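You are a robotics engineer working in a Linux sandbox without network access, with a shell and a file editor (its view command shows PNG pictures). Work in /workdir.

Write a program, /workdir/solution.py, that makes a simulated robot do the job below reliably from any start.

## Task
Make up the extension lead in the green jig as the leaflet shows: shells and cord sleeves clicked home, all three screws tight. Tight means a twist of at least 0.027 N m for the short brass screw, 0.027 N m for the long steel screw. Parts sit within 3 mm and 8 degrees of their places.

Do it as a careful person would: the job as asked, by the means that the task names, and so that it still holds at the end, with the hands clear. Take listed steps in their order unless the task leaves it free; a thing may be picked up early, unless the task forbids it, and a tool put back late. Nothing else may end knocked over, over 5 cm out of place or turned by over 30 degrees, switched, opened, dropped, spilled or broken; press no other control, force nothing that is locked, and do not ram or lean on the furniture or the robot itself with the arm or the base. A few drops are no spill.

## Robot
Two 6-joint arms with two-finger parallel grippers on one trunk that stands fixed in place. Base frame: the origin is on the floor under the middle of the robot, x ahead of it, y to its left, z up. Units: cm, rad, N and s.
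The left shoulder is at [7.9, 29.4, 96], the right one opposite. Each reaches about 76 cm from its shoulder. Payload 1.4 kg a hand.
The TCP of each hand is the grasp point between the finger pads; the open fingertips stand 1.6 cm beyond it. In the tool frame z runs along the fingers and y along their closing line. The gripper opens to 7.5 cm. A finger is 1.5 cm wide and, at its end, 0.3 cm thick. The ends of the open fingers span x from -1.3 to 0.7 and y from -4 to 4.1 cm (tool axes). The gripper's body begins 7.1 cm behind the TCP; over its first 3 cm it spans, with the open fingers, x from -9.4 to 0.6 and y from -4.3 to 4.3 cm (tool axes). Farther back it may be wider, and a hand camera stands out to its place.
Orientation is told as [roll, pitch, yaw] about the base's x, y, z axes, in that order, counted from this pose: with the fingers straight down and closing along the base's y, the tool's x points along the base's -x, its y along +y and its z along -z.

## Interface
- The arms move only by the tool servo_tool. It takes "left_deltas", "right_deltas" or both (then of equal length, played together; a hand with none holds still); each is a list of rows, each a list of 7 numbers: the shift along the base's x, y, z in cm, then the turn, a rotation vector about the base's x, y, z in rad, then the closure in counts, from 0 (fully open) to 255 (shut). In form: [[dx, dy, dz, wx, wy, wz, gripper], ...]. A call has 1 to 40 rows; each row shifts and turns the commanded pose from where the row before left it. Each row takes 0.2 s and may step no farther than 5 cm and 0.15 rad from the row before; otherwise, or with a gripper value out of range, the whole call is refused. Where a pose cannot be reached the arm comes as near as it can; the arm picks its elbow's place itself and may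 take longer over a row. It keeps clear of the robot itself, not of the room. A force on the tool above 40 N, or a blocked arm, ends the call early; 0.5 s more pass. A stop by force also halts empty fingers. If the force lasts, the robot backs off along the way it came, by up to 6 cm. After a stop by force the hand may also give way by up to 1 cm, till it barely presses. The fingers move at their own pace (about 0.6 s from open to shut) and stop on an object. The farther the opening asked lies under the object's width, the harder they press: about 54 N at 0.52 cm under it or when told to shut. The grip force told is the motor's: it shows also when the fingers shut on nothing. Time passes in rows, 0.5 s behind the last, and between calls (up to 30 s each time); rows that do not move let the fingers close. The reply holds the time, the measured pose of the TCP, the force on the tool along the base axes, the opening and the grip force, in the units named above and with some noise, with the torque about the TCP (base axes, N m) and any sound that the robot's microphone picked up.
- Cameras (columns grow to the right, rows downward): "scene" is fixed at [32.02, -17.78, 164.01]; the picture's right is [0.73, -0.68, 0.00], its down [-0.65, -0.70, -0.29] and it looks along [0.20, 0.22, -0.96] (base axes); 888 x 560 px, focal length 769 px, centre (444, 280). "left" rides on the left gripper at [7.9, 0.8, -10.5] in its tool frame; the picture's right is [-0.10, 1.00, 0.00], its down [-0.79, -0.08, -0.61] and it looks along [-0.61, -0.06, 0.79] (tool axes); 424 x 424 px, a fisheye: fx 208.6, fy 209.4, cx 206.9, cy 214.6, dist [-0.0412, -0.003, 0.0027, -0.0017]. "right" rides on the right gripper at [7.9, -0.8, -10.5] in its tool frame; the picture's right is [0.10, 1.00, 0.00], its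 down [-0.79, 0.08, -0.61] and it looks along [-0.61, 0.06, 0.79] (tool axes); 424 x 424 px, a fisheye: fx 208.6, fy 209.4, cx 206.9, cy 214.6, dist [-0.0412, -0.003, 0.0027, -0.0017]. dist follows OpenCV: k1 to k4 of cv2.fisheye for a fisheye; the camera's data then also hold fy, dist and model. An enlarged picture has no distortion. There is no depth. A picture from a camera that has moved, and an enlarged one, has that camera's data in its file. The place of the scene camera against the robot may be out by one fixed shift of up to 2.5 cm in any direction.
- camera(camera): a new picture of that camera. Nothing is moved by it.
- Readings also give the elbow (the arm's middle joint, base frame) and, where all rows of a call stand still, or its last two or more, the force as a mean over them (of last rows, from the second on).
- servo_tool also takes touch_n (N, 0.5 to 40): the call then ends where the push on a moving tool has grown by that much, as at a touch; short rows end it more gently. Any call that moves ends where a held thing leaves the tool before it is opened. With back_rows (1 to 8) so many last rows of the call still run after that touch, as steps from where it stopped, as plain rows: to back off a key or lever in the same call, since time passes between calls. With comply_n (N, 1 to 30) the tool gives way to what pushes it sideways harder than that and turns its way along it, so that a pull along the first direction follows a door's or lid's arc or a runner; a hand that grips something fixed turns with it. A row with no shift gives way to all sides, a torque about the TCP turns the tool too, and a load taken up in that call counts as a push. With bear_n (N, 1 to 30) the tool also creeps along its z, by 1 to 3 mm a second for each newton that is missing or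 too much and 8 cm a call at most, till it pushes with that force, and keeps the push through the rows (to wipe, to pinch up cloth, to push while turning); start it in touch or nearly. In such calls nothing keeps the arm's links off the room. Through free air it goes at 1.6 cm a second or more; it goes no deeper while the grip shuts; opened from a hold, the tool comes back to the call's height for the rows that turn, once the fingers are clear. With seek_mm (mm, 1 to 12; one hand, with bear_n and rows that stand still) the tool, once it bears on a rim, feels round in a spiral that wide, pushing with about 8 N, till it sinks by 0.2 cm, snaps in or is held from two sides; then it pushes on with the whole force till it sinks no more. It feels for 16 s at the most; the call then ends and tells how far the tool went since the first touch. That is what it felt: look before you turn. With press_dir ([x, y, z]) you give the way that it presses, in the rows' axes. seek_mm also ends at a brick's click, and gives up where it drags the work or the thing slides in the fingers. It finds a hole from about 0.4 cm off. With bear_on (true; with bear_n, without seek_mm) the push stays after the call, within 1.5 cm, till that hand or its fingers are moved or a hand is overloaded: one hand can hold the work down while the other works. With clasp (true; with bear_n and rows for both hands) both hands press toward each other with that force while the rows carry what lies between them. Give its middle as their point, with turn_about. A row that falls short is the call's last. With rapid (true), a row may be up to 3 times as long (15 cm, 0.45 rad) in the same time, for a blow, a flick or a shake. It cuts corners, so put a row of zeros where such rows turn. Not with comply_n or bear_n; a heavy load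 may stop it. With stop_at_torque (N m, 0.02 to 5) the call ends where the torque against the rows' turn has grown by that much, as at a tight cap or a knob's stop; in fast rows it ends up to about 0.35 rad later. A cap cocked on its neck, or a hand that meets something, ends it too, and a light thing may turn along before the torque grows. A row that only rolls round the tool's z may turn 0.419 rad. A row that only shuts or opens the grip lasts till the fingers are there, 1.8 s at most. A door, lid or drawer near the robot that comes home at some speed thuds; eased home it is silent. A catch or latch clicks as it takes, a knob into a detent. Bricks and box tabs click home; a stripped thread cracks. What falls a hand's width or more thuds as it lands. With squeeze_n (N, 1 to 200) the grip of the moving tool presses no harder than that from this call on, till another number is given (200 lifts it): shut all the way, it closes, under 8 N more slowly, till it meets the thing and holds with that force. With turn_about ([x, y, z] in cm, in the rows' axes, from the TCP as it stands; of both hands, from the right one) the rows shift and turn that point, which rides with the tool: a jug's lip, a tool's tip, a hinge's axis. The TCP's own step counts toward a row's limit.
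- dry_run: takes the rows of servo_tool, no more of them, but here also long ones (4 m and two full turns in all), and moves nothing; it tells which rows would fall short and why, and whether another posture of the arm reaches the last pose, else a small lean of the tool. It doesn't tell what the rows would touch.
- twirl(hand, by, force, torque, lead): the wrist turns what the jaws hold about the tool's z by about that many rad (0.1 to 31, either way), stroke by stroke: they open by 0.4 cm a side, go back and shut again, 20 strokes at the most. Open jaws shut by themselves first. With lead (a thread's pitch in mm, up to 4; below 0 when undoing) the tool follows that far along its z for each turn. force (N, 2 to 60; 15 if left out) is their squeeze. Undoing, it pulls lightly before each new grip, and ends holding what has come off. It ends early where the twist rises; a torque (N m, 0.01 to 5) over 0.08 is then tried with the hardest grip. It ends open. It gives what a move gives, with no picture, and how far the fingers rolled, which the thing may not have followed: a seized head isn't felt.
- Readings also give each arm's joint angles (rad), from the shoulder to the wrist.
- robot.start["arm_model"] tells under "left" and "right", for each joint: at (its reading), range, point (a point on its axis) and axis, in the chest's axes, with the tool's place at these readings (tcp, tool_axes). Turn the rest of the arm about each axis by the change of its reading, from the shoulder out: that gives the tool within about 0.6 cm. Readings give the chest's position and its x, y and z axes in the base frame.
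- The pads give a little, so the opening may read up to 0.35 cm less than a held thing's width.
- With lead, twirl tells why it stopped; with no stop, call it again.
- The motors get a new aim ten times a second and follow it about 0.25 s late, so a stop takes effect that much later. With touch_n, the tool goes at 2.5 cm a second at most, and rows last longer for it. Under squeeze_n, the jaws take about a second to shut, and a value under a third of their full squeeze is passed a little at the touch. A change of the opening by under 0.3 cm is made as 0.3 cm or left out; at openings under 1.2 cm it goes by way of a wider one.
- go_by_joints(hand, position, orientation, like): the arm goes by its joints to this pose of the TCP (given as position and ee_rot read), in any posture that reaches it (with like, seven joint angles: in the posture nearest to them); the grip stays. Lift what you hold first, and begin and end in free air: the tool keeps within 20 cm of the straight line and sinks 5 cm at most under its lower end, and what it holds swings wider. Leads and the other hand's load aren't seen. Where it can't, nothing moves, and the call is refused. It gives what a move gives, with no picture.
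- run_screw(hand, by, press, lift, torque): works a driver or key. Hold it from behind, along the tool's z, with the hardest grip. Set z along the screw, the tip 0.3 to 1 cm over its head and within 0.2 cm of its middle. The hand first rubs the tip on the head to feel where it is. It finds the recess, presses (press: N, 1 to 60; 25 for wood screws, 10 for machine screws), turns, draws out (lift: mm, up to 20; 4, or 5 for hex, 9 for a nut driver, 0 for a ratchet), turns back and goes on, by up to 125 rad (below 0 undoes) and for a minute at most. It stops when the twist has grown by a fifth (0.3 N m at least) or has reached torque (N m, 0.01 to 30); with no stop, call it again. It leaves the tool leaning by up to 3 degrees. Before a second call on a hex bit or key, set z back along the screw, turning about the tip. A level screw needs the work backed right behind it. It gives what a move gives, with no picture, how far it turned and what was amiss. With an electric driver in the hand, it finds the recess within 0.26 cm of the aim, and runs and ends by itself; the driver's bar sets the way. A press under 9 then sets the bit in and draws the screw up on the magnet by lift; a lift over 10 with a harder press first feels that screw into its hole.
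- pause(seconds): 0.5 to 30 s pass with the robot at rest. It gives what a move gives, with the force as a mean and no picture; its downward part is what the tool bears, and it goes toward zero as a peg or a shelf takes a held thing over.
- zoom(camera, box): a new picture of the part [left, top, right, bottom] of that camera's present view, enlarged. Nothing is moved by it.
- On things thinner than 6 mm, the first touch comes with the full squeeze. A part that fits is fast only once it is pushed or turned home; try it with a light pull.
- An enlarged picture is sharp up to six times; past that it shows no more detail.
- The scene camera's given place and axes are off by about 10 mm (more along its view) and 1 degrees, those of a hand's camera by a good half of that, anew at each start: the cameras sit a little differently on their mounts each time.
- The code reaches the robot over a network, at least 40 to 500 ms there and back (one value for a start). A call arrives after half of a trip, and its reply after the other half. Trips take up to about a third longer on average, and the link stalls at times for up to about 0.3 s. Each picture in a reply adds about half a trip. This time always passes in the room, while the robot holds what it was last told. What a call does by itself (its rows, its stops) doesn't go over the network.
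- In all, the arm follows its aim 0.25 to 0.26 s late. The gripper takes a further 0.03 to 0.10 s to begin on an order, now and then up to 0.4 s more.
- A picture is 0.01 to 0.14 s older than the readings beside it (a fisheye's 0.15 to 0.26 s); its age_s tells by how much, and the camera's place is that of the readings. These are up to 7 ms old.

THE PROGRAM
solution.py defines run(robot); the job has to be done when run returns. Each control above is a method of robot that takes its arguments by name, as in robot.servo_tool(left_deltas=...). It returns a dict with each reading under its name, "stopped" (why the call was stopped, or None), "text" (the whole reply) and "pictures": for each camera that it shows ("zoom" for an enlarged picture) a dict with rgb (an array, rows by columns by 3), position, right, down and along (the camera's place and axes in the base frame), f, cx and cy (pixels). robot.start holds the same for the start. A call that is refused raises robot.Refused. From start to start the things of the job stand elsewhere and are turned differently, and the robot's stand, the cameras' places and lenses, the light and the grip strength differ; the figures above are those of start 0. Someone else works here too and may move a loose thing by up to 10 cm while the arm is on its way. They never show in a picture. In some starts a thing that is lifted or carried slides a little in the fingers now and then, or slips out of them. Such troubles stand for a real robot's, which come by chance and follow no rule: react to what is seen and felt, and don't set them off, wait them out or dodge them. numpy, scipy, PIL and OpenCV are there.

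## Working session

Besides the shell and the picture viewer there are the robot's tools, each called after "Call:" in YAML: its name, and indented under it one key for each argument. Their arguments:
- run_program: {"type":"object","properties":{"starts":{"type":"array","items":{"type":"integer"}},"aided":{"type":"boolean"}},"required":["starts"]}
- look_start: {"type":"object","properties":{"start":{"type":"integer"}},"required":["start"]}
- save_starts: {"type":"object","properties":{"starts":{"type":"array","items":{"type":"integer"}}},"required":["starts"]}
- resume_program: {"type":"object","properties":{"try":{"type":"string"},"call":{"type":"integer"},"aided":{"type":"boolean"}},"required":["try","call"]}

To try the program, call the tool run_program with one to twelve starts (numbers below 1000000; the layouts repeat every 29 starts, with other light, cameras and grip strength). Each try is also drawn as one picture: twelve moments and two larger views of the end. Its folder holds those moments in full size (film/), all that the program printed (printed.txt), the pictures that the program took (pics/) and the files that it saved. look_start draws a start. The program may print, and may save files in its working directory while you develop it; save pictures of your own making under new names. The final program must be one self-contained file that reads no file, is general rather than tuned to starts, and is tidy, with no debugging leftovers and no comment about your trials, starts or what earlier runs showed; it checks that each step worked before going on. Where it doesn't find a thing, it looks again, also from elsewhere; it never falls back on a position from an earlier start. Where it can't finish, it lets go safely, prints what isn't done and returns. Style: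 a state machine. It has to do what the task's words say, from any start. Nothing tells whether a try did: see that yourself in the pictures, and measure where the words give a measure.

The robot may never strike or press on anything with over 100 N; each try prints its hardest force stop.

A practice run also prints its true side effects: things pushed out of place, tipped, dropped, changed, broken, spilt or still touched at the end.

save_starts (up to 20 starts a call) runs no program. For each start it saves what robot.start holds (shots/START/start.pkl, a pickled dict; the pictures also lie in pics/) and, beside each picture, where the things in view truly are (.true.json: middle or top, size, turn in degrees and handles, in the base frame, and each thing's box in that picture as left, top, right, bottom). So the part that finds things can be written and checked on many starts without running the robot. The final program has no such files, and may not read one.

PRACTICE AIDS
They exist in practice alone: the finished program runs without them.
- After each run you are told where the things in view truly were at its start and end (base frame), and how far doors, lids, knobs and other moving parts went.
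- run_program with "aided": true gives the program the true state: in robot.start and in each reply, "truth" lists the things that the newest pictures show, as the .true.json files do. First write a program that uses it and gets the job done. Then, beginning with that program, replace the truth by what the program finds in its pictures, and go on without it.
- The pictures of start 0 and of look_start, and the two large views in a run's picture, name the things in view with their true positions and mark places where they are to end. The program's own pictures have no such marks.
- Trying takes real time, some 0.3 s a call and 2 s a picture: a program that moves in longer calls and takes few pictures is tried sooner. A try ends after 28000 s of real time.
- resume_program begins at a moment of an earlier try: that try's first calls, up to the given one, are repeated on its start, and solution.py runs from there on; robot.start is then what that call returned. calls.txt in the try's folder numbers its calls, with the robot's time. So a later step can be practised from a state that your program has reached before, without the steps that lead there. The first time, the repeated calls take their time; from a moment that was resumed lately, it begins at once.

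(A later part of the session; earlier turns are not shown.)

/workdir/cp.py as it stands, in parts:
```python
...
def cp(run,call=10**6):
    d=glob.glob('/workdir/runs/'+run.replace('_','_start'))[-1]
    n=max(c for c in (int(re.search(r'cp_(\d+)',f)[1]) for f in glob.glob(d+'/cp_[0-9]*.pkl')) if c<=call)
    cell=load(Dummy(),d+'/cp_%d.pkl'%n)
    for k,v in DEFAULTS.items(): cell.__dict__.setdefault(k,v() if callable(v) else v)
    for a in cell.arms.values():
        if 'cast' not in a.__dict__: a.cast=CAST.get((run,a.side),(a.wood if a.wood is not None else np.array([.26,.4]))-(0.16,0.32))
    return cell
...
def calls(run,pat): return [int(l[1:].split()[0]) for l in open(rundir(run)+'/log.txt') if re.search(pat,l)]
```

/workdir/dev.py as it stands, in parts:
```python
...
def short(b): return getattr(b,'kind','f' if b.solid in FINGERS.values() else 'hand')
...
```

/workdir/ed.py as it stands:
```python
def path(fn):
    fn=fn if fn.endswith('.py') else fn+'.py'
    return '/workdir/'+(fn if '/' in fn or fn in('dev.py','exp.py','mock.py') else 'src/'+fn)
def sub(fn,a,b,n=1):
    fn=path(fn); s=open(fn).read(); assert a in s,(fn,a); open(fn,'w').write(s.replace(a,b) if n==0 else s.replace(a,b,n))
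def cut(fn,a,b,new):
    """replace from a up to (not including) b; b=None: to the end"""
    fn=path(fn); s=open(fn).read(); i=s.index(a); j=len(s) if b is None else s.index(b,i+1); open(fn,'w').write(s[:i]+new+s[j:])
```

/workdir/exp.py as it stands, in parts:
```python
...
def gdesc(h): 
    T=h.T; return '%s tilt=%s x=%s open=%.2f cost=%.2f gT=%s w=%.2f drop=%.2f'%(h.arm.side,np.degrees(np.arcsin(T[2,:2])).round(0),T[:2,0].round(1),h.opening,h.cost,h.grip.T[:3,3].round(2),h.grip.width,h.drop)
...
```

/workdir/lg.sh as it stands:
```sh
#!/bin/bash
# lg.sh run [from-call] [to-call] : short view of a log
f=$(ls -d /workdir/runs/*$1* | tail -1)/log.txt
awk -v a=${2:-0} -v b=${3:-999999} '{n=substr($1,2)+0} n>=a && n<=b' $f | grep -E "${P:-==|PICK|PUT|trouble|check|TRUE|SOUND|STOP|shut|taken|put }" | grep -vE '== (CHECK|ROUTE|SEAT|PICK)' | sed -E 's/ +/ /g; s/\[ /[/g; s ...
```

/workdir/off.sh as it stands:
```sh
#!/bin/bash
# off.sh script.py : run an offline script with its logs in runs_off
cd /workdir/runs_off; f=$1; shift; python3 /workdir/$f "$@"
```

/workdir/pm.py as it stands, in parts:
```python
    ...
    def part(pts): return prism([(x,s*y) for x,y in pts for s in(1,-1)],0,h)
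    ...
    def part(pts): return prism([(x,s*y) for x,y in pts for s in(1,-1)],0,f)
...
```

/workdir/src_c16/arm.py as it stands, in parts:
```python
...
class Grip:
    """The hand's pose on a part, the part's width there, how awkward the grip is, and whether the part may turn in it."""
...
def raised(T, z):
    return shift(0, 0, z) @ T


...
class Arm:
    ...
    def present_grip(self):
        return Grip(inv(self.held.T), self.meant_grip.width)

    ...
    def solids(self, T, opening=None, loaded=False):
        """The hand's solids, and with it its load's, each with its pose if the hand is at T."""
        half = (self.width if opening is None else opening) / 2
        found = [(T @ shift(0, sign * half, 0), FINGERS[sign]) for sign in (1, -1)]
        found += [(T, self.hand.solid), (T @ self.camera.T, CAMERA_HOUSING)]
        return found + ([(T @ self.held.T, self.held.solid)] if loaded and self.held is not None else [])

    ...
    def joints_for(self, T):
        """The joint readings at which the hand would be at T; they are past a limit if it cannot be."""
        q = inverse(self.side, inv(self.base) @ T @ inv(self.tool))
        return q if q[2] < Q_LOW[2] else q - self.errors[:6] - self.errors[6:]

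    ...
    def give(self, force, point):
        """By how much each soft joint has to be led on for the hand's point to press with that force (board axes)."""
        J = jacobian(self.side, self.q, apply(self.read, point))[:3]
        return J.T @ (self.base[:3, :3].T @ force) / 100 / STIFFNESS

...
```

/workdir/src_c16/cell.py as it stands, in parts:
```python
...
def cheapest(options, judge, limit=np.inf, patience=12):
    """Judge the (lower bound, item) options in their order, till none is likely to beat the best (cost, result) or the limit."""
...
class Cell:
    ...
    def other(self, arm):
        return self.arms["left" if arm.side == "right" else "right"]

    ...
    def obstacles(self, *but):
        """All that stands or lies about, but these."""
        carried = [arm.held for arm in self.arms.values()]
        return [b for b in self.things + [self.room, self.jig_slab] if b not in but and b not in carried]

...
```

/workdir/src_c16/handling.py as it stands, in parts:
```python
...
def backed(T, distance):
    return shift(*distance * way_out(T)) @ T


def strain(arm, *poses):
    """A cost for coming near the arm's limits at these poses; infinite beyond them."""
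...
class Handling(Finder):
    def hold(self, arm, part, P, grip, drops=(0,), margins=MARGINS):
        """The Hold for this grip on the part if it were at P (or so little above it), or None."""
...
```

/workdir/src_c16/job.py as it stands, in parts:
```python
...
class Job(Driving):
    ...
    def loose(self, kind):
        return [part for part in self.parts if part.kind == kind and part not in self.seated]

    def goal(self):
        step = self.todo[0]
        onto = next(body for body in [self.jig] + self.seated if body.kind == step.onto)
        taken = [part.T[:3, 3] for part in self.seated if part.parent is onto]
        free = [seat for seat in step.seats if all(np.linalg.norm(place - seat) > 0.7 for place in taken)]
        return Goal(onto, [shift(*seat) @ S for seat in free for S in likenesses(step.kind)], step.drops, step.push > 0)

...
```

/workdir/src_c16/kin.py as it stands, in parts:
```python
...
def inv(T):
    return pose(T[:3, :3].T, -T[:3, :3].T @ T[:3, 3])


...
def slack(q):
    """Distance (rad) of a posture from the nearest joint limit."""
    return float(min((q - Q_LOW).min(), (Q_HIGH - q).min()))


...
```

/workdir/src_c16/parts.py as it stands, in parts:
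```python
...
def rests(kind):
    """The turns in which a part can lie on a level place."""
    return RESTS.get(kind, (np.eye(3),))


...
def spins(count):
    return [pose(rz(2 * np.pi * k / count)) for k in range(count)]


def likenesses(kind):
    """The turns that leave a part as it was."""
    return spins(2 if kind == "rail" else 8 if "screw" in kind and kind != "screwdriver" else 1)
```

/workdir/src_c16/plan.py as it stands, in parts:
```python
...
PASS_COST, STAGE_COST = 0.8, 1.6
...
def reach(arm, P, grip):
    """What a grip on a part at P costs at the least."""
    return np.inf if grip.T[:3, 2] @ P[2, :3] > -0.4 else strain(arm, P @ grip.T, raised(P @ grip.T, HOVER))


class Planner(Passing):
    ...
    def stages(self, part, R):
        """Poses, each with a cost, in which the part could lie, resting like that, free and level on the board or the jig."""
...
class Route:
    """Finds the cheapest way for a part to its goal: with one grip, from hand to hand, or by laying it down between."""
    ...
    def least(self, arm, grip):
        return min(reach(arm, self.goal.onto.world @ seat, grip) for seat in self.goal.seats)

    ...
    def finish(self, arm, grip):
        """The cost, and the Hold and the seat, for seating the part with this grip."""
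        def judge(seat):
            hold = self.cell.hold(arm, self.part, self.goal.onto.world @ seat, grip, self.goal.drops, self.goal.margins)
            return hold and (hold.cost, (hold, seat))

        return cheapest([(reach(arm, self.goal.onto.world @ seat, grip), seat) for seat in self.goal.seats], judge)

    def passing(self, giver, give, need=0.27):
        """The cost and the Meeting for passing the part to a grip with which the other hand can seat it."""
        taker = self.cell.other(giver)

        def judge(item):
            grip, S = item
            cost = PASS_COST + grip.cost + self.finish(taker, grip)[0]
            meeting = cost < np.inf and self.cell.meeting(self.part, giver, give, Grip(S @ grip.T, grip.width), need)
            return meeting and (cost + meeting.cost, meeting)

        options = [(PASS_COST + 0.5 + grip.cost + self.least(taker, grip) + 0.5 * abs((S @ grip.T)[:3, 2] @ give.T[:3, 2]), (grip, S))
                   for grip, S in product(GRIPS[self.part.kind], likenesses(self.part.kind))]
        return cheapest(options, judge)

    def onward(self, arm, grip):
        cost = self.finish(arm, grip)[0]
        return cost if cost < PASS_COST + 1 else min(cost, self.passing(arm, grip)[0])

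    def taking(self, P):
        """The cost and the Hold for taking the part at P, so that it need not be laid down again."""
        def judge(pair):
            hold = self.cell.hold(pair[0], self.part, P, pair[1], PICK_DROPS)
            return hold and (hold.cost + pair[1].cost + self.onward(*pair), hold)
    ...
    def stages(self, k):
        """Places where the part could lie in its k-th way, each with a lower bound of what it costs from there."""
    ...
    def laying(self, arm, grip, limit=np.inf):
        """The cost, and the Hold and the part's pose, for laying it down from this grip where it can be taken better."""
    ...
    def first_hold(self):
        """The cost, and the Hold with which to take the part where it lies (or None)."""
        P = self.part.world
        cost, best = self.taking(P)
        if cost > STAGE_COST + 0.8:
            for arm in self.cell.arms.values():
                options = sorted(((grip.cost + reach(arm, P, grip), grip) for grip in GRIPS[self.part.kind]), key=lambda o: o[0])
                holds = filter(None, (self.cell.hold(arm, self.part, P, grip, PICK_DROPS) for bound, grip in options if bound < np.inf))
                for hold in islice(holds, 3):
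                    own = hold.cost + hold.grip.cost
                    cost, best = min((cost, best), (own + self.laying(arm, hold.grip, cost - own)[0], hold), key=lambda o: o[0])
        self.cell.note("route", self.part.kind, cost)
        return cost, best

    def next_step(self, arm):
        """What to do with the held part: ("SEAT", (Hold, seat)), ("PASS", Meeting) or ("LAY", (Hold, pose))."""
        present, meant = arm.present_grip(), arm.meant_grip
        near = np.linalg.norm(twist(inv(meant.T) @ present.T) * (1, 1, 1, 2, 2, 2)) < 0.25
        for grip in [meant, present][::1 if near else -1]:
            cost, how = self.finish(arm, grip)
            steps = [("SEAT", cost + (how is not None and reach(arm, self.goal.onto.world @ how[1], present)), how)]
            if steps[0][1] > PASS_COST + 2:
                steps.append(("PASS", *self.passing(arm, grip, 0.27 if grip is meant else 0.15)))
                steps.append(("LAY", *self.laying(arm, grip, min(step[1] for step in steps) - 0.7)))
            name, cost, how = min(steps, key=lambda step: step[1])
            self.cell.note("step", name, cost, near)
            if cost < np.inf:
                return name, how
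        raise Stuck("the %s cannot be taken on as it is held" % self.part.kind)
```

```bash
cd /workdir && P="==|PICK|PUT|trouble|check|route|step|shove|free|SOUND|shut|put |pass|meet" W=170 ./lg.sh 087_start21 3400 3560 | grep -v "== NEXT" | head -50; P="==|PICK|PUT|trouble|check|route|step|shove|free|SOUND|shut|put |pass|meet" W=170 ./lg.sh 087_start26 1800 1900 | head -20;  P="==|PICK|PUT|trouble|check|route|step|shove|free|SOUND|shut|put |pass|meet" W=170 ./lg.sh 087_start26 2780 2850 | head -20; cat src/passing.py
```

```text
[3418] put (array([-0.019, 0.429, -4.167]), array([0.02 , -0.002, -0. ])) [-0.302 1.294 0.514]
[3444] put (array([0.08 , 0.503, -4.17 ]), array([0.031, -0.008, -0.007])) [-0.504 1.107 -0.788]
[3468] put (array([-0.101, 0.358, -4.177]), array([0.018, 0.006, 0.006])) [1.201 -0.203 0.596]
[3490] put (array([-0.016, 0.179, -4.159]), array([0.009, 0.008, 0.002])) [-0.601 0.596 0.207]
[3491] trouble the screwdriver does not go in
[3491] == RECOVER real 6521 cpu 949
[3499] == STOW real 6535 cpu 952
[3499] PUT left tilt=[70. 0.] x=[0.3 0.1] open=4.00 cost=1.59 gT=[-0.71 -0.12 7.77] w=1.90 drop=0.10 [-28.8 6.3 0. 0. 0. 0. ]
[3535] put (array([0.222, 0.44 , -4.483]), array([0.043, 0.004, 0.004])) [0.701 -0.396 -0.205]
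[3536] trouble the screwdriver has shifted between the fingers
[3536] == RECOVER real 6572 cpu 959
[3544] == STOW real 6587 cpu 963
[3544] PUT left tilt=[70. 0.] x=[0.3 0.1] open=4.00 cost=1.59 gT=[-0.71 -0.12 7.77] w=1.90 drop=0.10 [-28.8 6.3 0. 0. 0. 0. ]
[3544] trouble out of the left arm's reach
[3544] == RECOVER real 6587 cpu 963
[3551] == STOW real 6600 cpu 966
[3551] trouble the screwdriver's holder is out of reach
[3551] == RECOVER real 6600 cpu 966
[3558] == STOW real 6613 cpu 969
[3558] PUT left tilt=[70. 0.] x=[0.3 0.1] open=4.00 cost=0.81 gT=[-0.67 -0.25 7.77] w=1.90 drop=0.10 [-28.8 6.3 0. 0. 0. 10. ]
[3558] trouble out of the left arm's reach
[3558] == RECOVER real 6613 cpu 969
[1827] put (array([0.108, 0.023, 0.17 ]), array([0.002, -0.001, -0.002])) [1.102 -2.931 2.463]
[1832] check brass screw [0.023 0.012 0.091 0.003 0.021 -0.003] 0.092
[1832] == NEXT real 4611 cpu 817
[1832] == FETCH real 4611 cpu 817
[1832] trouble the fingers cannot get at the screwdriver
[1832] == RECOVER real 4611 cpu 817
[1845] == FETCH real 4622 cpu 819
[1845] PICK left tilt=[71. -3.] x=[0.3 -0. ] open=4.00 cost=0.24 gT=[-0.72 0. 7.77] w=1.90 drop=0.10 [-28.75 6.6 0.1 2.83 -0.67 7.46]
[1857] shut [0.054 0.013 -0.042 -0.003 0.004 0.004] 1.96 1.9 25.7
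[1889] == TIGHTEN real 4702 cpu 845
[2816] == NEXT real 5680 cpu 945
[2816] == STOW real 5680 cpu 945
[2839] trouble the screwdriver's holder is out of reach
[2839] == RECOVER real 5707 cpu 952
[2847] == STOW real 5723 cpu 957
[2847] trouble the screwdriver's holder is out of reach
[2847] == RECOVER real 5723 cpu 957
from handling import *

# ---------------------------------------------------------------- passing a part from hand to hand

STANDOFF = 4.5


class Meeting:
    """The taking hand's grip, the part's pose in the air, the play that each hand opens by, and the cost."""

    def __init__(self, grip, P, play, cost):
        self.grip, self.P, self.play, self.cost = grip, P, play, cost


def drawn_back(T, distance):
    return T @ shift(0, 0, -distance)


class Passing(Handling):
    def rendezvous(self, part, hands, wide=None):
        """The cost and the pose of the part in the air before the robot, for two hands at given poses on it."""
        across = unit(hands["right"][:3, 2] - hands["left"][:3, 2])
        frame = np.c_[across, np.linalg.svd([across])[2][1:].T]
        frame[:, 2] *= np.linalg.det(frame)
        middle = (hands["left"][:3, 3] + hands["right"][:3, 3]) / 2
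        robot = self.arms["right"].base[:3, 3]
        options = []
        for z, yaw, tilt, spin in product((10, 16), (0, -0.5, 0.5), (0, -0.5, 0.5), np.radians(np.arange(0, 360, 24))):
            R = rz(np.pi + yaw) @ ry(tilt) @ rx(spin) @ frame.T
            P, cost = pose(R, (robot[0], min(-6, robot[1] + 43), z) - R @ middle), 0.0
            for side, T in hands.items():
                T = P @ T
                if T[2, 2] > 0.1 or slack(q := self.arms[side].joints_for(T)) < 0.12 or q[2] < 0.7:
                    break
                cost += 0.5 * (1 + T[2, 2]) ** 2 + 2 * max(0, 0.45 - slack(q)) + max(0, 1.2 - q[2])
            else:
                options.append((cost, (cost, P)))

        def judge(item):
            cost, P = item
            things = self.obstacles(part)
            poses = [(self.arms[side], drawn_back(P @ T, back)) for side, T in hands.items() for back in (0, STANDOFF)]
            if any(slack(arm.joints_for(T)) < 0.05 or gap(arm.solids(T, OPEN) + [(P, part.solid)], things, 2) < 2 for arm, T in poses):
                return None
            room = apart(*(arm.balls(arm.joints_for(T), OPEN if arm is wide else 3.0) for arm, T in poses[::2]))
            return room > self.berth - 2.5 and (cost + 0.3 * max(0, 3 - room), P)

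        return cheapest(options, judge)

    def inspect(self, arm):
        """Show the held part to the other hand's camera from the side, to learn how it lies between the fingers."""
        part, other = arm.held, self.other(arm)
        point = (apply(part.T, part.solid.middle) + (0, 0, 1)) / 2
        aim = unit(other.camera.T[:3, :3] @ (0, -0.32, 1))
        level = ry(np.arctan2(-aim[0], aim[2]))
        options = []
        for facing, spin in product((1, -1), np.radians([0, 60, 120, 180, 240, 300])):
            R = rx(facing * 1.3) @ rz(spin) @ level
            T = pose(R, point - (17 + part.solid.radius) * R @ aim - R @ other.camera.T[:3, 3])
            if gap(other.solids(T, OPEN), [Body(*pair) for pair in arm.solids(np.eye(4), loaded=True)], 2.5) >= 2.5:
                options.append((abs(T[2, 2]), T))

        def judge(T):
            cost, P = self.rendezvous(part, {arm.side: inv(part.T), other.side: inv(part.T) @ T}, other)
            return P is not None and (cost, (P @ inv(part.T), T))

        best = cheapest(options, judge)[1]
        if best is None:
            raise Stuck("the %s cannot be shown to the other hand" % part.kind)
        held, T = best
        other.grip(OPEN)
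        self.go(arm, held)
        self.travel(other, other.joints_for(held @ T))
        part.doubt((0.1, 0.01, 0.1, 0.02, 0.15, 0.01), arm.T @ shift(0, 0, TIP_Z - 0.3))
        for turn in (0, 0.6):
            if turn:
                arm.follow([arm.q + (0, 0, 0, 0, 0, -turn * np.sign(arm.q[5]))])
            arm.loosen()
            self.sight([other], part, part.solid.radius + 2.2, point=apply(arm.T, point), search=True)

    def room_between(self, part, holder, held, mover, grip, play, need):
        """The room that a hand has to come to its grip on a part, or leave it, beside the hand that holds it."""
        there = [Body(*pair) for pair in holder.solids(held.T, held.width)]
        room = 0.8
        for back in (0, 1, 2.2, STANDOFF):
            solids = mover.solids(drawn_back(grip.T, back), grip.width + 2 * play)
            room = gap(solids, there, room)
            if room < need or gap(solids[:2], [Body(np.eye(4), part.solid)], 0.2) < 0.15:
                return 0.0
        return room

    def meeting(self, part, giver, give, take, need=0.12):
        """Where the giver, with its grip, can pass the part to the other hand's grip; or None."""
        taker = self.other(giver)
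        if np.linalg.norm(take.T[:3, 2] - give.T[:3, 2]) < 0.6 or np.linalg.norm((take.T - give.T)[:3] @ (0, 0, 1.1, 1)) < 1:
            return None
        rooms = []
        for play in (0.55, 0.35):
            room = self.room_between(part, giver, give, taker, take, play, need)
            rooms.append((room and min(room, self.room_between(part, taker, take, giver, give, play, need)), play))
        room, play = max(rooms, key=lambda r: r[0] + 0.3 * r[1] * (r[0] > 0))
        if room == 0:
            return None
        cost, P = self.rendezvous(part, {giver.side: give.T, taker.side: take.T})
        tips = apply(take.T, box(-0.4, 0.5, -take.width / 2 - play, take.width / 2 + play, 0, 1))
        eye = (give.T @ giver.camera.T)[:3, 3]
        blind = 1 - self.visible(eye, tips, giver.solids(give.T, give.width)[:2])
        return None if P is None else Meeting(take, P, play, 0.4 * cost + 2 * (0.8 - room) + 0.55 - play + 0.6 * blind)

    def hand_over(self, giver, meeting, squeeze=SQUEEZE):
        part, taker, give, take = giver.held, self.other(giver), giver.present_grip(), meeting.grip
        taker.grip(take.width + 2 * meeting.play)
        self.go(giver, meeting.P @ inv(part.T))
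        self.travel(taker, taker.joints_for(drawn_back(part.world @ take.T, STANDOFF)))
        for arm in (giver, taker):
            arm.loosen()
        for back, within in ((STANDOFF, 0.5), (2.0, 0.15), (0.9, 0.08)):
            taker.settle(drawn_back(part.world @ take.T, back), within=within, angle=0.03)
            between_hands = (apply(giver.T, (0, 0, 1)) + apply(taker.T, (0, 0, 1))) / 2
            self.sight([taker, giver], part, 2.6 + back / 2 + 0.3 * part.solid.radius, point=between_hands, search=back == STANDOFF)
        taker.settle(part.world @ take.T, within=0.06, angle=0.025)
        off = twist(inv(part.world @ take.T) @ taker.T)
        taker.grip(0, squeeze)
        self.note("taken", off, taker.width, take.width, taker.grip_force)
        if not fits(taker.width, take):
            taker.grip(take.width + 2 * meeting.play)
            raise Stuck("the %s hand missed the %s" % (taker.side, part.kind))
        giver.grip(give.width + 2 * meeting.play)
        giver.held = None
        taker.take_over(part, take, off, (0.07, 0.03, 0.07, 0.04, 0.06, 0.015))
        giver.glide(shift(*-STANDOFF * giver.T[:3, 2]), step=0.4)
```

```bash
cd /workdir && cat > t30.py <<'X'
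from cp import *
for run,call in (('087_75',485),):
    c=call or calls(run,'== FREE prong')[0]
    cell=cp(run,c); cell.note=lambda *a:None
    g=cell.goal(); part=cell.loose('prong')[0]
    print(tw(part.world).round(2), [np.round(R,2).tolist() for R in rests('prong')], len(likenesses('prong')))
    R=Route(cell,part,g)
    for arm in cell.arms.values():
        for i,grip in enumerate(GRIPS['prong']):
            f=R.finish(arm,grip)[0]
            if f<np.inf: print('finish',arm.side,i,round(f,2),grip.T[:3,3].round(2),'z',grip.T[:3,2].round(2),'y',grip.T[:3,1].round(1),round(grip.cost,2))
    P=part.world
    for arm in cell.arms.values():
        n=0;m=0
        for i,grip in enumerate(GRIPS['prong']):
            h=cell.hold(arm,part,P,grip,PICK_DROPS)
            if h:
                n+=1; p=R.passing(arm,grip)[0]
                print('take',arm.side,i,round(h.cost,2),grip.T[:3,3].round(2),'z',grip.T[:3,2].round(2),'y',grip.T[:3,1].round(1),'pass',p)
    for k in range(len(rests('prong'))): print(k,sorted(round(s[1],2) for s in R.stages(k))[:5])
X
./off.sh t30.py; sed -n 1,60p src/parts.py
```

```text
[ -14.78   -7.48    0.32   -3.74  127.16 -127.31] [[[0.99, 0.0, -0.16], [0.0, 1.0, 0.0], [0.16, 0.0, 0.99]], [[1.0, 0.0, 0.0], [0.0, 0.0, -1.0], [0.0, 1.0, 0.0]], [[1.0, 0.0, 0.0], [0.0, 0.0, 1.0], [0.0, -1.0, 0.0]], [[1.0, 0.0, 0.0], [0.0, -1.0, -0.0], [0.0, 0.0, -1.0]]] 1
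finish left 13 0.94 [-0.62  0.    1.59] z [ 0.56  0.   -0.83] y [ 0. -1.  0.] 0.62
finish left 39 1.66 [-0.82  0.    1.65] z [ 0.41  0.   -0.91] y [ 0. -1.  0.] 0.4
finish left 41 0.49 [-0.87  0.    1.59] z [ 0.56  0.   -0.83] y [ 0. -1.  0.] 0.62
finish right 2 0.86 [-0.22  0.    1.67] z [-0.21  0.   -0.98] y [0. 1. 0.] 0.1
finish right 12 0.32 [0.06 0.   1.64] z [-0.56  0.   -0.83] y [ 0. -1.  0.] 1.23
finish right 30 0.74 [-0.47  0.    1.67] z [-0.21  0.   -0.98] y [0. 1. 0.] 0.3
finish right 32 0.52 [-0.38  0.    1.65] z [-0.41  0.   -0.91] y [0. 1. 0.] 0.59
finish right 40 0.33 [-0.19  0.    1.64] z [-0.56  0.   -0.83] y [ 0. -1.  0.] 1.43
take left 126 0.01 [ 1.05 -1.47  0.  ] z [0. 1. 0.] y [0. 0. 1.] pass inf
take left 127 0.06 [ 0.9  -1.55  0.  ] z [0.21 0.98 0.  ] y [0. 0. 1.] pass inf
take left 128 0.02 [ 1.17 -1.53  0.  ] z [-0.21  0.98  0.  ] y [0. 0. 1.] pass inf
take left 133 0.06 [ 0.95 -1.47  0.  ] z [0. 1. 0.] y [ 0.  0. -1.] pass inf
take left 134 0.03 [ 1.1  -1.55  0.  ] z [-0.21  0.98  0.  ] y [ 0.  0. -1.] pass inf
take left 135 0.13 [ 0.83 -1.53  0.  ] z [0.21 0.98 0.  ] y [ 0.  0. -1.] pass inf
take left 136 0.01 [ 1.23 -1.55  0.  ] z [-0.41  0.91  0.  ] y [ 0.  0. -1.] pass inf
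take left 137 0.34 [ 0.78 -1.51  0.  ] z [0.41 0.91 0.  ] y [ 0.  0. -1.] pass inf
take left 138 0.0 [ 1.43 -1.5   0.  ] z [-0.56  0.83  0.  ] y [ 0.  0. -1.] pass inf
take left 154 0.15 [ 1.3  -1.47  0.  ] z [0. 1. 0.] y [0. 0. 1.] pass inf
take left 155 0.04 [ 1.15 -1.55  0.  ] z [0.21 0.98 0.  ] y [0. 0. 1.] pass inf
take left 161 0.06 [ 1.2  -1.47  0.  ] z [0. 1. 0.] y [ 0.  0. -1.] pass inf
take left 162 0.03 [ 1.35 -1.55  0.  ] z [-0.21  0.98  0.  ] y [ 0.  0. -1.] pass inf
take left 163 0.13 [ 1.08 -1.53  0.  ] z [0.21 0.98 0.  ] y [ 0.  0. -1.] pass inf
take left 164 0.01 [ 1.48 -1.55  0.  ] z [-0.41  0.91  0.  ] y [ 0.  0. -1.] pass inf
take left 165 0.32 [ 1.03 -1.51  0.  ] z [0.41 0.91 0.  ] y [ 0.  0. -1.] pass inf
take left 166 0.0 [ 1.68 -1.5   0.  ] z [-0.56  0.83  0.  ] y [ 0.  0. -1.] pass inf
take left 182 0.02 [-0.3  -1.46  0.15] z [0. 1. 0.] y [0. 0. 1.] pass inf
take left 183 0.15 [-0.41 -1.54  0.15] z [0.21 0.98 0.  ] y [0. 0. 1.] pass inf
take left 184 0.01 [-0.22 -1.52  0.15] z [-0.21  0.98  0.  ] y [0. 0. 1.] pass inf
take left 186 0.0 [-0.13 -1.5   0.15] z [-0.41  0.91  0.  ] y [0. 0. 1.] pass inf
take left 189 0.07 [-0.4  -1.46  0.15] z [0. 1. 0.] y [ 0.  0. -1.] pass inf
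take left 190 0.03 [-0.29 -1.54  0.15] z [-0.21  0.98  0.  ] y [ 0.  0. -1.] pass inf
take left 192 0.01 [-0.14 -1.54  0.15] z [-0.41  0.91  0.  ] y [ 0.  0. -1.] pass inf
take left 194 0.0 [ 0.06 -1.49  0.15] z [-0.56  0.83  0.  ] y [ 0.  0. -1.] pass inf
take left 210 0.02 [-0.55 -1.46  0.15] z [0. 1. 0.] y [0. 0. 1.] pass inf
take left 211 0.17 [-0.66 -1.54  0.15] z [0.21 0.98 0.  ] y [0. 0. 1.] pass inf
take left 212 0.01 [-0.47 -1.52  0.15] z [-0.21  0.98  0.  ] y [0. 0. 1.] pass inf
take left 214 0.0 [-0.38 -1.5   0.15] z [-0.41  0.91  0.  ] y [0. 0. 1.] pass inf
take left 218 0.03 [-0.54 -1.54  0.15] z [-0.21  0.98  0.  ] y [ 0.  0. -1.] pass inf
take left 220 0.01 [-0.39 -1.54  0.15] z [-0.41  0.91  0.  ] y [ 0.  0. -1.] pass inf
take left 222 0.01 [-0.19 -1.49  0.15] z [-0.56  0.83  0.  ] y [ 0.  0. -1.] pass inf
take left 238 0.02 [-0.75 -1.46  0.15] z [0. 1. 0.] y [0. 0. 1.] pass inf
take left 239 0.18 [-0.86 -1.54  0.15] z [0.21 0.98 0.  ] y [0. 0. 1.] pass inf
take left 240 0.01 [-0.67 -1.52  0.15] z [-0.21  0.98  0.  ] y [0. 0. 1.] pass inf
take left 242 0.29 [-0.58 -1.5   0.15] z [-0.41  0.91  0.  ] y [0. 0. 1.] pass inf
take left 248 0.24 [-0.59 -1.54  0.15] z [-0.41  0.91  0.  ] y [ 0.  0. -1.] pass inf
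take left 250 0.01 [-0.39 -1.49  0.15] z [-0.56  0.83  0.  ] y [ 0.  0. -1.] pass inf
take right 131 0.74 [ 0.57 -1.5   0.  ] z [0.56 0.83 0.  ] y [0. 0. 1.] pass inf
take right 159 0.9 [ 0.82 -1.5   0.  ] z [0.56 0.83 0.  ] y [0. 0. 1.] pass inf
take right 187 0.32 [-0.76 -1.49  0.15] z [0.56 0.83 0.  ] y [0. 0. 1.] pass inf
take right 215 0.3 [-1.01 -1.49  0.15] z [0.56 0.83 0.  ] y [0. 0. 1.] pass inf
take right 243 0.28 [-1.21 -1.49  0.15] z [0.56 0.83 0.  ] y [0. 0. 1.] pass inf
0 [np.float64(1.1), np.float64(1.1), np.float64(1.14), np.float64(1.17), np.float64(1.28)]
1 [inf, inf, inf, inf, inf]
2 [inf, inf, inf, inf, inf]
3 [np.float64(3.0), np.float64(3.01), np.float64(3.05), np.float64(3.13), np.float64(3.17)]
from fit import *

# ---------------------------------------------------------------- the things of the job
# Board and jig axes: x toward the cord ends, y away from the robot, z up from the board's top.


def mirrored(*pieces):
    return [p * (1, s, 1) for p in pieces for s in (1, -1)]


def rounded(x0, x1, y0, y1, z0, z1, k):
    return np.vstack([box(x0, x1, y0 + k, y1 - k, z0 + k, z1 - k), box(x0 + k, x1 - k, y0, y1, z0 + k, z1 - k),
                      box(x0 + k, x1 - k, y0 + k, y1 - k, z0, z1)])


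def wire(points, radius):
    pieces, a = [], np.arange(12) * np.pi / 6
    for p, q in zip(np.array(points[:-1]), np.array(points[1:])):
        t = unit(np.r_[q - p, 0])
        rim = radius * (np.outer(np.cos(a), (-t[1], t[0], 0)) + np.outer(np.sin(a), (0, 0, 1)))
        pieces.append(np.vstack([np.r_[p, 0] - 0.02 * t + rim, np.r_[q, 0] + 0.02 * t + rim]))
    return pieces


JIG_TOP, JIG_CLEAR, BLOCK_Y, PLUG_X, PLUG_Y = 1.4, 1.55, -2.6, 2.2, 3.2
BLOCK_SEAM, PLUG_SEAM = 0.9, 0.7
BLOCK_SCREWS, PLUG_SCREW, RAIL_X, POLE_Y = (-1.9, 0.9), -0.46, -0.5, 0.95
DRIVER_STAND = np.array([-28.8, 6.3, 4.25])
TABLE_Z, TABLE_EDGE = -1.0, -12.7


def jig_pieces():
    def pin(x, y, top):
        return lathe([(JIG_TOP - 0.05, 0.197), (top - 0.31, 0.197), (top, 0.065)], x, y, 16)
    pieces = [rounded(-7.5, 7.5, -6.2, 6.2, 0.2, JIG_TOP, 0.11), box(-1.29, -0.95, 1.91, 4.49, 1.3, 1.9)]
    for s in (1, -1):
        pieces += [pin(x, BLOCK_Y + s * y, 2.8) for x, y in ((4.1, 2.1), (-4.1, 2.1), (5.05, 1.2), (-5.05, 1.2))]
        pieces += [pin(x, PLUG_Y + s * y, 2.6) for x, y in ((0.65, 1.65), (3.65, 1.2), (4.3, 0.75))]
    return pieces


def board_pieces():
    pieces = [box(-31.95, 37.95, -10.68, 10.65, TABLE_Z, 0),
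              lathe([(-0.05, 1.4), (DRIVER_STAND[2], 1.4)], *DRIVER_STAND[:2], 24),
              box(-13.4, -13.0, -0.7, 2.3, -0.05, 0.6), box(-10.2, -9.8, -0.7, 2.3, -0.05, 0.6),
              box(-13.4, -9.5, 6.1, 7.9, -0.05, 0.6), box(-24.35, -16.65, 5.8, 8.6, -0.05, 0.6)]
    pieces += [lathe([(-0.05, 0.7), (0.9, 0.7)], -28.8, y, 16) for y in (-1.0, -4.5, -8.0)]
    for y in (-5.0, -8.5):
        for x in (-23.3, -17.7):
            pieces += [box(x - 0.4, x + 0.4, y - 0.59, y + 0.59, -0.05, 0.75)]
            pieces += [box(x - 0.4, x + 0.4, y + s * 0.29, y + s * 0.59, 0.7, 1.05) for s in (1, -1)]
    for y in (-4.5, -8.0):
        pieces += [box(-12.8, -12.4, y - 0.39, y + 0.39, -0.05, 1.05), box(-10.9, -10.1, y - 0.39, y + 0.39, -0.05, 0.75)]
    for y in (3.2, -2.6):
        pieces += [box(14.8, 16.6, y - 0.5, y + 0.5, -0.05, 0.6), box(13.75, 14.15, y - 0.25, y + 0.25, -0.05, 0.95)]
    return pieces


def block_lower():
    h = BLOCK_SEAM
```

```bash
cd /workdir && cat > e1.py <<'X'
from ed import sub
sub('plan.py','''    def passing(self, giver, give, need=0.27):
        """The cost and the Meeting for passing the part to a grip with which the other hand can seat it."""
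        taker = self.cell.other(giver)

        def judge(item):
            grip, S = item
            cost = PASS_COST + grip.cost + self.finish(taker, grip)[0]
            meeting = cost < np.inf and self.cell.meeting(self.part, giver, give, Grip(S @ grip.T, grip.width), need)
            return meeting and (cost + meeting.cost, meeting)

        options = [(PASS_COST + 0.5 + grip.cost + self.least(taker, grip) + 0.5 * abs((S @ grip.T)[:3, 2] @ give.T[:3, 2]), (grip, S))
                   for grip, S in product(GRIPS[self.part.kind], likenesses(self.part.kind))]
        return cheapest(options, judge)
''','''    def passing(self, giver, give, need=0.27):
        """The cost and the Meeting for passing the part to a grip with which the other hand can seat it."""
        taker = self.cell.other(giver)

        def judge(item):
            grip, S = item
            cost = PASS_COST + grip.cost + self.finish(taker, grip)[0]
            meeting = cost < np.inf and self.cell.meeting(self.part, giver, give, Grip(S @ grip.T, grip.width), need)
            return meeting and (cost + meeting.cost, meeting)

        options = [(PASS_COST + 0.5 + grip.cost + self.least(taker, grip) + 0.5 * abs((S @ grip.T)[:3, 2] @ give.T[:3, 2]), (grip, S))
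                   for grip, S in product(GRIPS[self.part.kind], likenesses(self.part.kind))]
        return cheapest(options, judge)

    def relaying(self, giver, give):
        """The cost and the Meeting for passing the part to a grip with which the other hand can lay it down upright."""
        def judge(grip):
            meeting = self.cell.meeting(self.part, giver, give, grip, 0.27)
            return meeting and (PASS_COST + grip.cost + meeting.cost + self.laying(self.cell.other(giver), grip)[0], meeting)

        return cheapest([(grip.cost, grip) for grip in GRIPS[self.part.kind] if grip.T[2, 2] < -0.8], judge, patience=2)
''')
sub('plan.py','''        if cost > STAGE_COST + 0.8:
            for arm in self.cell.arms.values():
                options = sorted(((grip.cost + reach(arm, P, grip), grip) for grip in GRIPS[self.part.kind]), key=lambda o: o[0])
                holds = filter(None, (self.cell.hold(arm, self.part, P, grip, PICK_DROPS) for bound, grip in options if bound < np.inf))
                for hold in islice(holds, 3):
                    own = hold.cost + hold.grip.cost
                    cost, best = min((cost, best), (own + self.laying(arm, hold.grip, cost - own)[0], hold), key=lambda o: o[0])
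        self.cell.note''','''        if cost > STAGE_COST + 0.8:
            holds = []
            for arm in self.cell.arms.values():
                options = sorted(((grip.cost + reach(arm, P, grip), grip) for grip in GRIPS[self.part.kind]), key=lambda o: o[0])
                holds += islice(filter(None, (self.cell.hold(arm, self.part, P, grip, PICK_DROPS) for bound, grip in options if bound < np.inf)), 3)
            for hold in holds:
                own = hold.cost + hold.grip.cost
                cost, best = min((cost, best), (own + self.laying(hold.arm, hold.grip, cost - own)[0], hold), key=lambda o: o[0])
            for hold in holds * (best is None):
                cost, best = min((cost, best), (hold.cost + hold.grip.cost + self.relaying(hold.arm, hold.grip)[0], hold), key=lambda o: o[0])
        self.cell.note''')
sub('plan.py','''                steps.append(("LAY", *self.laying(arm, grip, min(step[1] for step in steps) - 0.7)))
''','''                steps.append(("LAY", *self.laying(arm, grip, min(step[1] for step in steps) - 0.7)))
            if all(step[1] == np.inf for step in steps):
                steps.append(("PASS", *self.relaying(arm, grip)))
''')
X
python3 e1.py; grep -n "def cheapest" -A16 src/*.py | cut -d- -f3- ; cat > t30.py <<'X'
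from cp import *
for run,call in (('087_75',436),('087_75',485),('087_20',529)):
    cell=cp(run,call); cell.note=lambda *a:None
    g=cell.goal(); part=cell.loose('prong')[0]; t=time.time()
    R=Route(cell,part,g); c,h=R.first_hold(); print(run,tw(part.world).round(1),c,h and gdesc(h),time.time()-t)
    if h:
        c,m=R.relaying(h.arm,h.grip); print(c,m and (m.grip.T[:3,3].round(2),m.grip.T[:3,2].round(2),m.cost))
X
./off.sh t30.py
```

```text
src/cell.py:37:def cheapest(options, judge, limit=np.inf, patience=12):
    """Judge the (lower bound, item) options in their order, till none is likely to beat the best (cost, result) or the limit."""
    best, idle = (np.inf, None), 0
    for bound, item in sorted(options, key=lambda option: option[0]):
        if bound >= min(best[0], limit) - 0.15 or idle > patience:
            break
        result = judge(item)
        if result and result[0] < best[0]:
            best, idle = result, 0
        elif result and best[1] is not None:
            idle += 1
    return best


def gap(movers, things, reach=0.5):
    """The least distance, up to the reach, between solids at given poses and the things."""
    least = reach
087_75 [ -13.1  -11.7   -0.8   -8.5 -121.   123.3] inf None 6.11731481552124
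087_75 [ -14.8   -7.5    0.3   -3.7  127.2 -127.3] 8.05908057949572 right tilt=[-36.   0.] x=[0.8 0. ] open=1.50 cost=0.28 gT=[-1.21 -1.49  0.15] w=0.40 drop=0.00 16.87852668762207
6.631024973375915 (array([1.27, 0.  , 1.43]), array([ 0.,  0., -1.]), np.float64(1.2979704687943985))
087_20 [ -12.5   -3.2    0.3  -12.4   -4.5 -142.3] inf None 2.647920846939087
```

```bash
cd /workdir && grep -h "PUT.*w=1.90\|PICK.*w=1.90" runs/087_start{21,23,26,27,28,73,77}/log.txt | sed -E 's/ +/ /g' | cut -c1-170 | awk '!s[$3$4$5$6$7$8$9]++' | head -20; cat > t31.py <<'X'
from cp import *
for run,call in (('087_26',2847),('087_26',1832),('087_21',3499)):
    cell=cp(run,call); cell.note=lambda *a:None
    arm=cell.arms['left']; P=HOMES['screwdriver']; things=[b for b in cell.obstacles() if b.solid is not SOLIDS["screwdriver"]]
    held=arm.meant_grip if arm.held else FETCHING_GRIP
    print(run,call,tw(inv(FETCHING_GRIP.T)@held.T).round(2), arm.held and tw(inv(held.T)@arm.present_grip().T).round(2))
    for k,S in enumerate(spins(36)):
        T=P@S@held.T; qs=[arm.joints_for(X) for X in (T,raised(T,6),backed(T,HOVER))]
        s=strain(arm,T,raised(T,6),backed(T,HOVER))
        if min(slack(q) for q in qs)>-0.3:
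            rooms=[(round(min(gap(arm.solids(X,4.0),[b],1) for X in (T,backed(T,HOVER))),2),short(b)) for b in things]
            print(k*10,round(s,2),[round(slack(q),2) for q in qs],qs[0].round(2),qs[1].round(2),min(rooms))
X
./off.sh t31.py; grep -n "LOW\b\|LIMITS\|def slack" -A2 src/kin.py | head -20
```

```text
[1527 3466s] PICK left tilt=[70. 0.] x=[0.3 0.1] open=4.00 cost=3.18 gT=[-0.71 -0.12 7.77] w=1.90 drop=0.10 [-28.8 6.3 0. 0. 0. 0. ]
[3183 6639s] PUT left tilt=[70. 0.] x=[0.3 0.1] open=4.00 cost=1.30 gT=[-0.71 -0.12 7.77] w=1.90 drop=0.10 [-28.8 6.3 0. 0. 0. 0. ]
[1634 3096s] PICK left tilt=[70. 0.] x=[0.3 0. ] open=4.00 cost=0.21 gT=[-0.72 0. 7.77] w=1.90 drop=0.10 [-28.8 6.3 0. 0. 0. 0. ]
[2703 4982s] PUT left tilt=[70. 0.] x=[0.3 0. ] open=4.00 cost=0.21 gT=[-0.72 0. 7.77] w=1.90 drop=0.10 [-28.8 6.3 0. 0. 0. 0. ]
[1845 3654s] PICK left tilt=[71. -3.] x=[ 0.3 -0. ] open=4.00 cost=0.24 gT=[-0.72 0. 7.77] w=1.90 drop=0.10 [-28.75 6.6 0.1 2.83 -0.67 7.46]
[3012 6587s] PUT left tilt=[70. 0.] x=[ 0.3 -0. ] open=4.00 cost=0.03 gT=[-0.72 0. 7.77] w=1.90 drop=0.10 [-28.8 6.3 0. 0. 0. 0. ]
087_26 2847 [ 0. -0.  0. -0.  0.  0.] [-0.29  0.05  0.23  2.04  0.94 -0.64]
0 inf [-0.01, -0.01, -0.01] [-0.02  1.66  0.35  1.13 -1.22  1.61] [-0.02  1.54  0.35  1.25 -1.22  1.6 ] (1, 'black sleeve')
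10 inf [-0.02, -0.02, 0.08] [-0.03  1.27  1.16  0.24 -1.14  2.08] [-0.03  1.12  1.2   0.35 -1.14  2.08] (1, 'black sleeve')
130 inf [-0.1, -0.1, -0.01] [-0.65  1.22  1.26  0.11  1.15 -2.16] [-0.65  1.06  1.3   0.22  1.15 -2.16] (np.float64(0.32), 'board')
140 inf [0.28, 0.32, 0.16] [-0.66  1.48  0.64  0.87  1.22 -1.72] [-0.66  1.33  0.71  0.95  1.21 -1.73] (np.float64(0.28), 'board')
150 inf [-0.01, -0.02, -0.01] [-0.65  1.65  0.35  1.46  1.18 -1.26] [-0.65  1.54  0.35  1.56  1.18 -1.26] (np.float64(0.13), 'board')
350 inf [-0.03, -0.13, -0.12] [-0.03  1.66  0.35  1.57 -1.18  1.14] [-0.03  1.55  0.35  1.67 -1.18  1.14] (np.float64(-0.79), 'hand')
087_26 1832 [0. 0. 0. 0. 0. 0.] None
0 inf [-0.01, -0.01, -0.01] [-0.02  1.66  0.35  1.13 -1.22  1.61] [-0.02  1.54  0.35  1.24 -1.22  1.61] (1, 'black sleeve')
10 inf [-0.02, -0.01, 0.08] [-0.03  1.27  1.16  0.23 -1.14  2.07] [-0.03  1.12  1.2   0.34 -1.14  2.07] (1, 'black sleeve')
130 inf [-0.1, -0.11, -0.02] [-0.65  1.22  1.26  0.11  1.15 -2.16] [-0.64  1.07  1.31  0.22  1.15 -2.17] (np.float64(0.32), 'board')
140 inf [0.28, 0.32, 0.16] [-0.66  1.49  0.64  0.87  1.22 -1.73] [-0.65  1.33  0.71  0.95  1.22 -1.73] (np.float64(0.28), 'board')
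150 inf [-0.01, -0.02, -0.01] [-0.65  1.65  0.35  1.46  1.18 -1.26] [-0.65  1.54  0.35  1.56  1.18 -1.26] (np.float64(0.13), 'board')
350 inf [-0.03, -0.13, -0.11] [-0.03  1.66  0.35  1.56 -1.19  1.14] [-0.03  1.55  0.35  1.67 -1.18  1.14] (np.float64(-0.79), 'hand')
087_21 3499 [ 0.    0.12  0.01  9.39  0.   -3.44] [-0.09  0.06  0.18  5.41 -0.09 -2.16]
0 1.59 [0.33, 0.33, 0.21] [ 0.18  1.45  0.71  0.96 -1.21  1.56] [ 0.18  1.31  0.77  1.06 -1.21  1.56] (1, 'black sleeve')
10 inf [0.01, 0.01, 0.12] [ 0.17  1.18  1.34  0.16 -1.17  2.04] [ 0.17  1.03  1.38  0.27 -1.17  2.04] (1, 'black sleeve')
130 inf [-0.1, -0.1, -0.0] [-0.47  1.14  1.44  0.    1.16 -2.16] [-0.47  0.99  1.48  0.12  1.16 -2.16] (np.float64(0.28), 'board')
140 0.28 [0.32, 0.32, 0.31] [-0.48  1.34  0.95  0.72  1.22 -1.7 ] [-0.48  1.2   0.99  0.82  1.22 -1.7 ] (np.float64(0.13), 'board')
150 inf [-0.01, -0.06, -0.05] [-0.48  1.64  0.35  1.49  1.19 -1.22] [-0.48  1.53  0.35  1.6   1.19 -1.22] (np.float64(-0.03), 'board')
350 inf [-0.06, -0.16, -0.14] [ 0.17  1.64  0.35  1.59 -1.18  1.11] [ 0.17  1.54  0.35  1.7  -1.18  1.11] (1, 'black sleeve')
74:Q_LOW = np.array([-2.5, -1.5, 0.36, -1.536, -1.536, -2.059])
75-Q_HIGH = np.array([2.5, 2.05, 3.05, 1.536, 1.536, 2.059])
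76-
--
124:def slack(q):
125-    """Distance (rad) of a posture from the nearest joint limit."""
126:    return float(min((q - Q_LOW).min(), (Q_HIGH - q).min()))
127-
128-
```

```bash
cd /workdir && ls runs/080_start62 | grep -v "^cp_" | head; grep -l "side eff" runs/080_start62/* 2>/dev/null | head -3; for s in 28 23 73; do echo "# $s"; grep -E "\] (stroke|taken|== TIGHTEN|== STOW|trouble)" runs/087_start$s/log.txt | awk '/TIGHTEN/{f=1} f' | awk '/stroke/{printf "%s/%s ", $4, $NF; next} {print ""; print}' | cut -c1-420; done; grep -n "def driver" -A14 src/parts.py
```

```text
calls.txt
dbg
film
film.png
log.txt
pics
printed.txt
solution.py
trace.txt
# 28

[1488 2903s] == TIGHTEN  real 3977 cpu 682
0.62/1.6 1.239/1.6 1.859/1.6 2.479/1.6 3.098/1.6 3.717/1.6 4.336/1.6 4.956/1.6 5.574/1.6 6.19/1.6 6.808/1.6 6.918/1.58 6.969/1.58 
[1792 3428s] == TIGHTEN  real 4340 cpu 711
0.62/1.56 1.237/1.56 1.856/1.56 2.475/1.56 3.094/1.56 3.712/1.55 4.332/1.55 4.949/1.51 5.567/1.5 6.185/1.46 6.295/1.45 6.388/1.45 
[2108 3943s] == TIGHTEN  real 4660 cpu 740
0.62/1.45 1.237/1.45 1.856/1.45 2.474/1.43 3.092/1.43 3.708/1.43 4.325/1.43 4.944/1.43 5.56/1.43 6.177/1.43 6.327/1.43 
[2389 4407s] == STOW  real 4934 cpu 765

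[2414 4447s] taken [-0.068  0.032  0.008  0.002  0.004 -0.001] 1.89 1.9 21.6
# 23

[1677 3198s] == TIGHTEN  real 4235 cpu 697
0.618/1.53 1.237/1.51 1.854/1.47 2.47/1.47 3.088/1.47 3.703/1.47 4.32/1.47 4.937/1.45 5.553/1.45 6.152/1.45 
[1897 3614s] == TIGHTEN  real 4514 cpu 723
0.618/1.45 1.236/1.45 1.854/1.45 2.474/1.45 3.093/1.45 3.711/1.45 4.33/1.45 4.948/1.45 5.565/1.45 6.183/1.45 6.8/1.45 6.91/1.45 7.02/1.45 7.13/1.45 7.24/1.45 7.349/1.45 7.409/1.45 
[2273 4279s] == TIGHTEN  real 4908 cpu 756
0.62/1.45 1.238/1.45 1.858/1.45 2.476/1.45 3.092/1.45 3.71/1.45 4.327/1.45 4.943/1.45 5.561/1.45 6.175/1.45 6.285/1.45 6.395/1.45 6.612/1.45 6.685/1.45 
[2681 4940s] == STOW  real 5356 cpu 794

[2701 4978s] taken [ 0.006  0.043 -0.023 -0.001  0.    -0.   ] 1.89 1.9 22.5
# 73

[1469 3381s] == TIGHTEN  real 4295 cpu 757
0.613/1.58 1.228/1.58 1.841/1.57 2.454/1.56 3.068/1.56 3.682/1.54 4.296/1.51 4.912/1.48 5.524/1.48 5.632/1.47 5.744/1.47 5.854/1.47 6.36/1.46 6.65/1.46 7.27/1.46 7.38/1.46 7.49/1.47 7.599/1.47 7.708/1.46 7.818/1.46 7.927/1.46 8.097/1.46 8.216/1.46 8.326/1.46 8.435/1.46 8.545/1.46 8.654/1.46 8.764/1.46 8.874/1.46 8.985/1.46 9.096/1.46 9.207/1.46 9.317/1.46 9.428/1.46 9.538/1.46 9.649/1.46 9.76/1.46 9.838/1.46 
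[2287 5044s] trouble the screwdriver sits askew in the grip

[2310 5093s] taken [ 0.021  0.005 -0.002 -0.001 -0.001  0.001] 1.87 1.9 25.1

[2335 5160s] taken [ 0.05   0.1    0.013 -0.004  0.001 -0.002] 1.47 1.66 52.2

[2337 5165s] == TIGHTEN  real 5440 cpu 892
10.457/1.47 10.568/1.47 11.143/1.47 11.673/1.47 
[2411 5352s] == TIGHTEN  real 5554 cpu 907
0.62/1.47 1.238/1.47 1.857/1.47 2.477/1.47 3.095/1.47 3.714/1.47 4.332/1.47 4.952/1.47 5.57/1.47 5.681/1.47 5.79/1.47 5.9/1.47 6.324/1.47 6.582/1.47 
[2640 5855s] == TIGHTEN  real 5827 cpu 942
0.619/1.47 1.237/1.47 1.856/1.47 2.475/1.47 3.094/1.47 3.713/1.47 4.333/1.47 4.95/1.47 5.569/1.47 6.187/1.47 6.805/1.47 6.916/1.47 7.025/1.47 7.117/1.47 
[2993 6542s] == STOW  real 6245 cpu 974

[3010 6582s] taken [-0.002 -0.029 -0.013  0.001 -0.002  0.002] 1.89 1.9 25.3
125:def driver():
126-    """Its origin is the middle of the blade's edge."""
127-    return Solid([lathe([(0.9, 0.19), (6.4, 0.19)], sides=12), lathe([(6.18, 0.8), (6.4, 1.02), (7.42, 0.82)], sides=24),
128-                  lathe([(7.42, 0.82), (8.27, 1.03), (13.0, 1.04), (13.4, 0.62)], sides=24)], 0.15,
129-                 plain=[lathe([(0, 0.15), (1.0, 0.19)], sides=8)])
130-
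131-
132-SOLIDS = {
133-    "jig": Solid(jig_pieces(), 0.12),
134-    "board": Solid(board_pieces(), 0.12, [ring(-28.8, y, 0.9, 0.19, 12) for y in (-1.0, -4.5, -8.0)] + [ring(*DRIVER_STAND, 0.41, 16)]),
135-    "cream lower shell": block_lower(),
136-    "cream upper shell": block_upper(),
137-    "white lower shell": plug_lower(),
138-    "white upper shell": Solid(plug_slab(0.66), 0.07, [ring(PLUG_SCREW, 0, 0.68, 0.295, 16)]),
139-    "black sleeve": sleeve([(-1.24, 0.25), (-1.38, 0.86), (-1.53, POLE_Y), (-1.7, POLE_Y)], -2.11),
```

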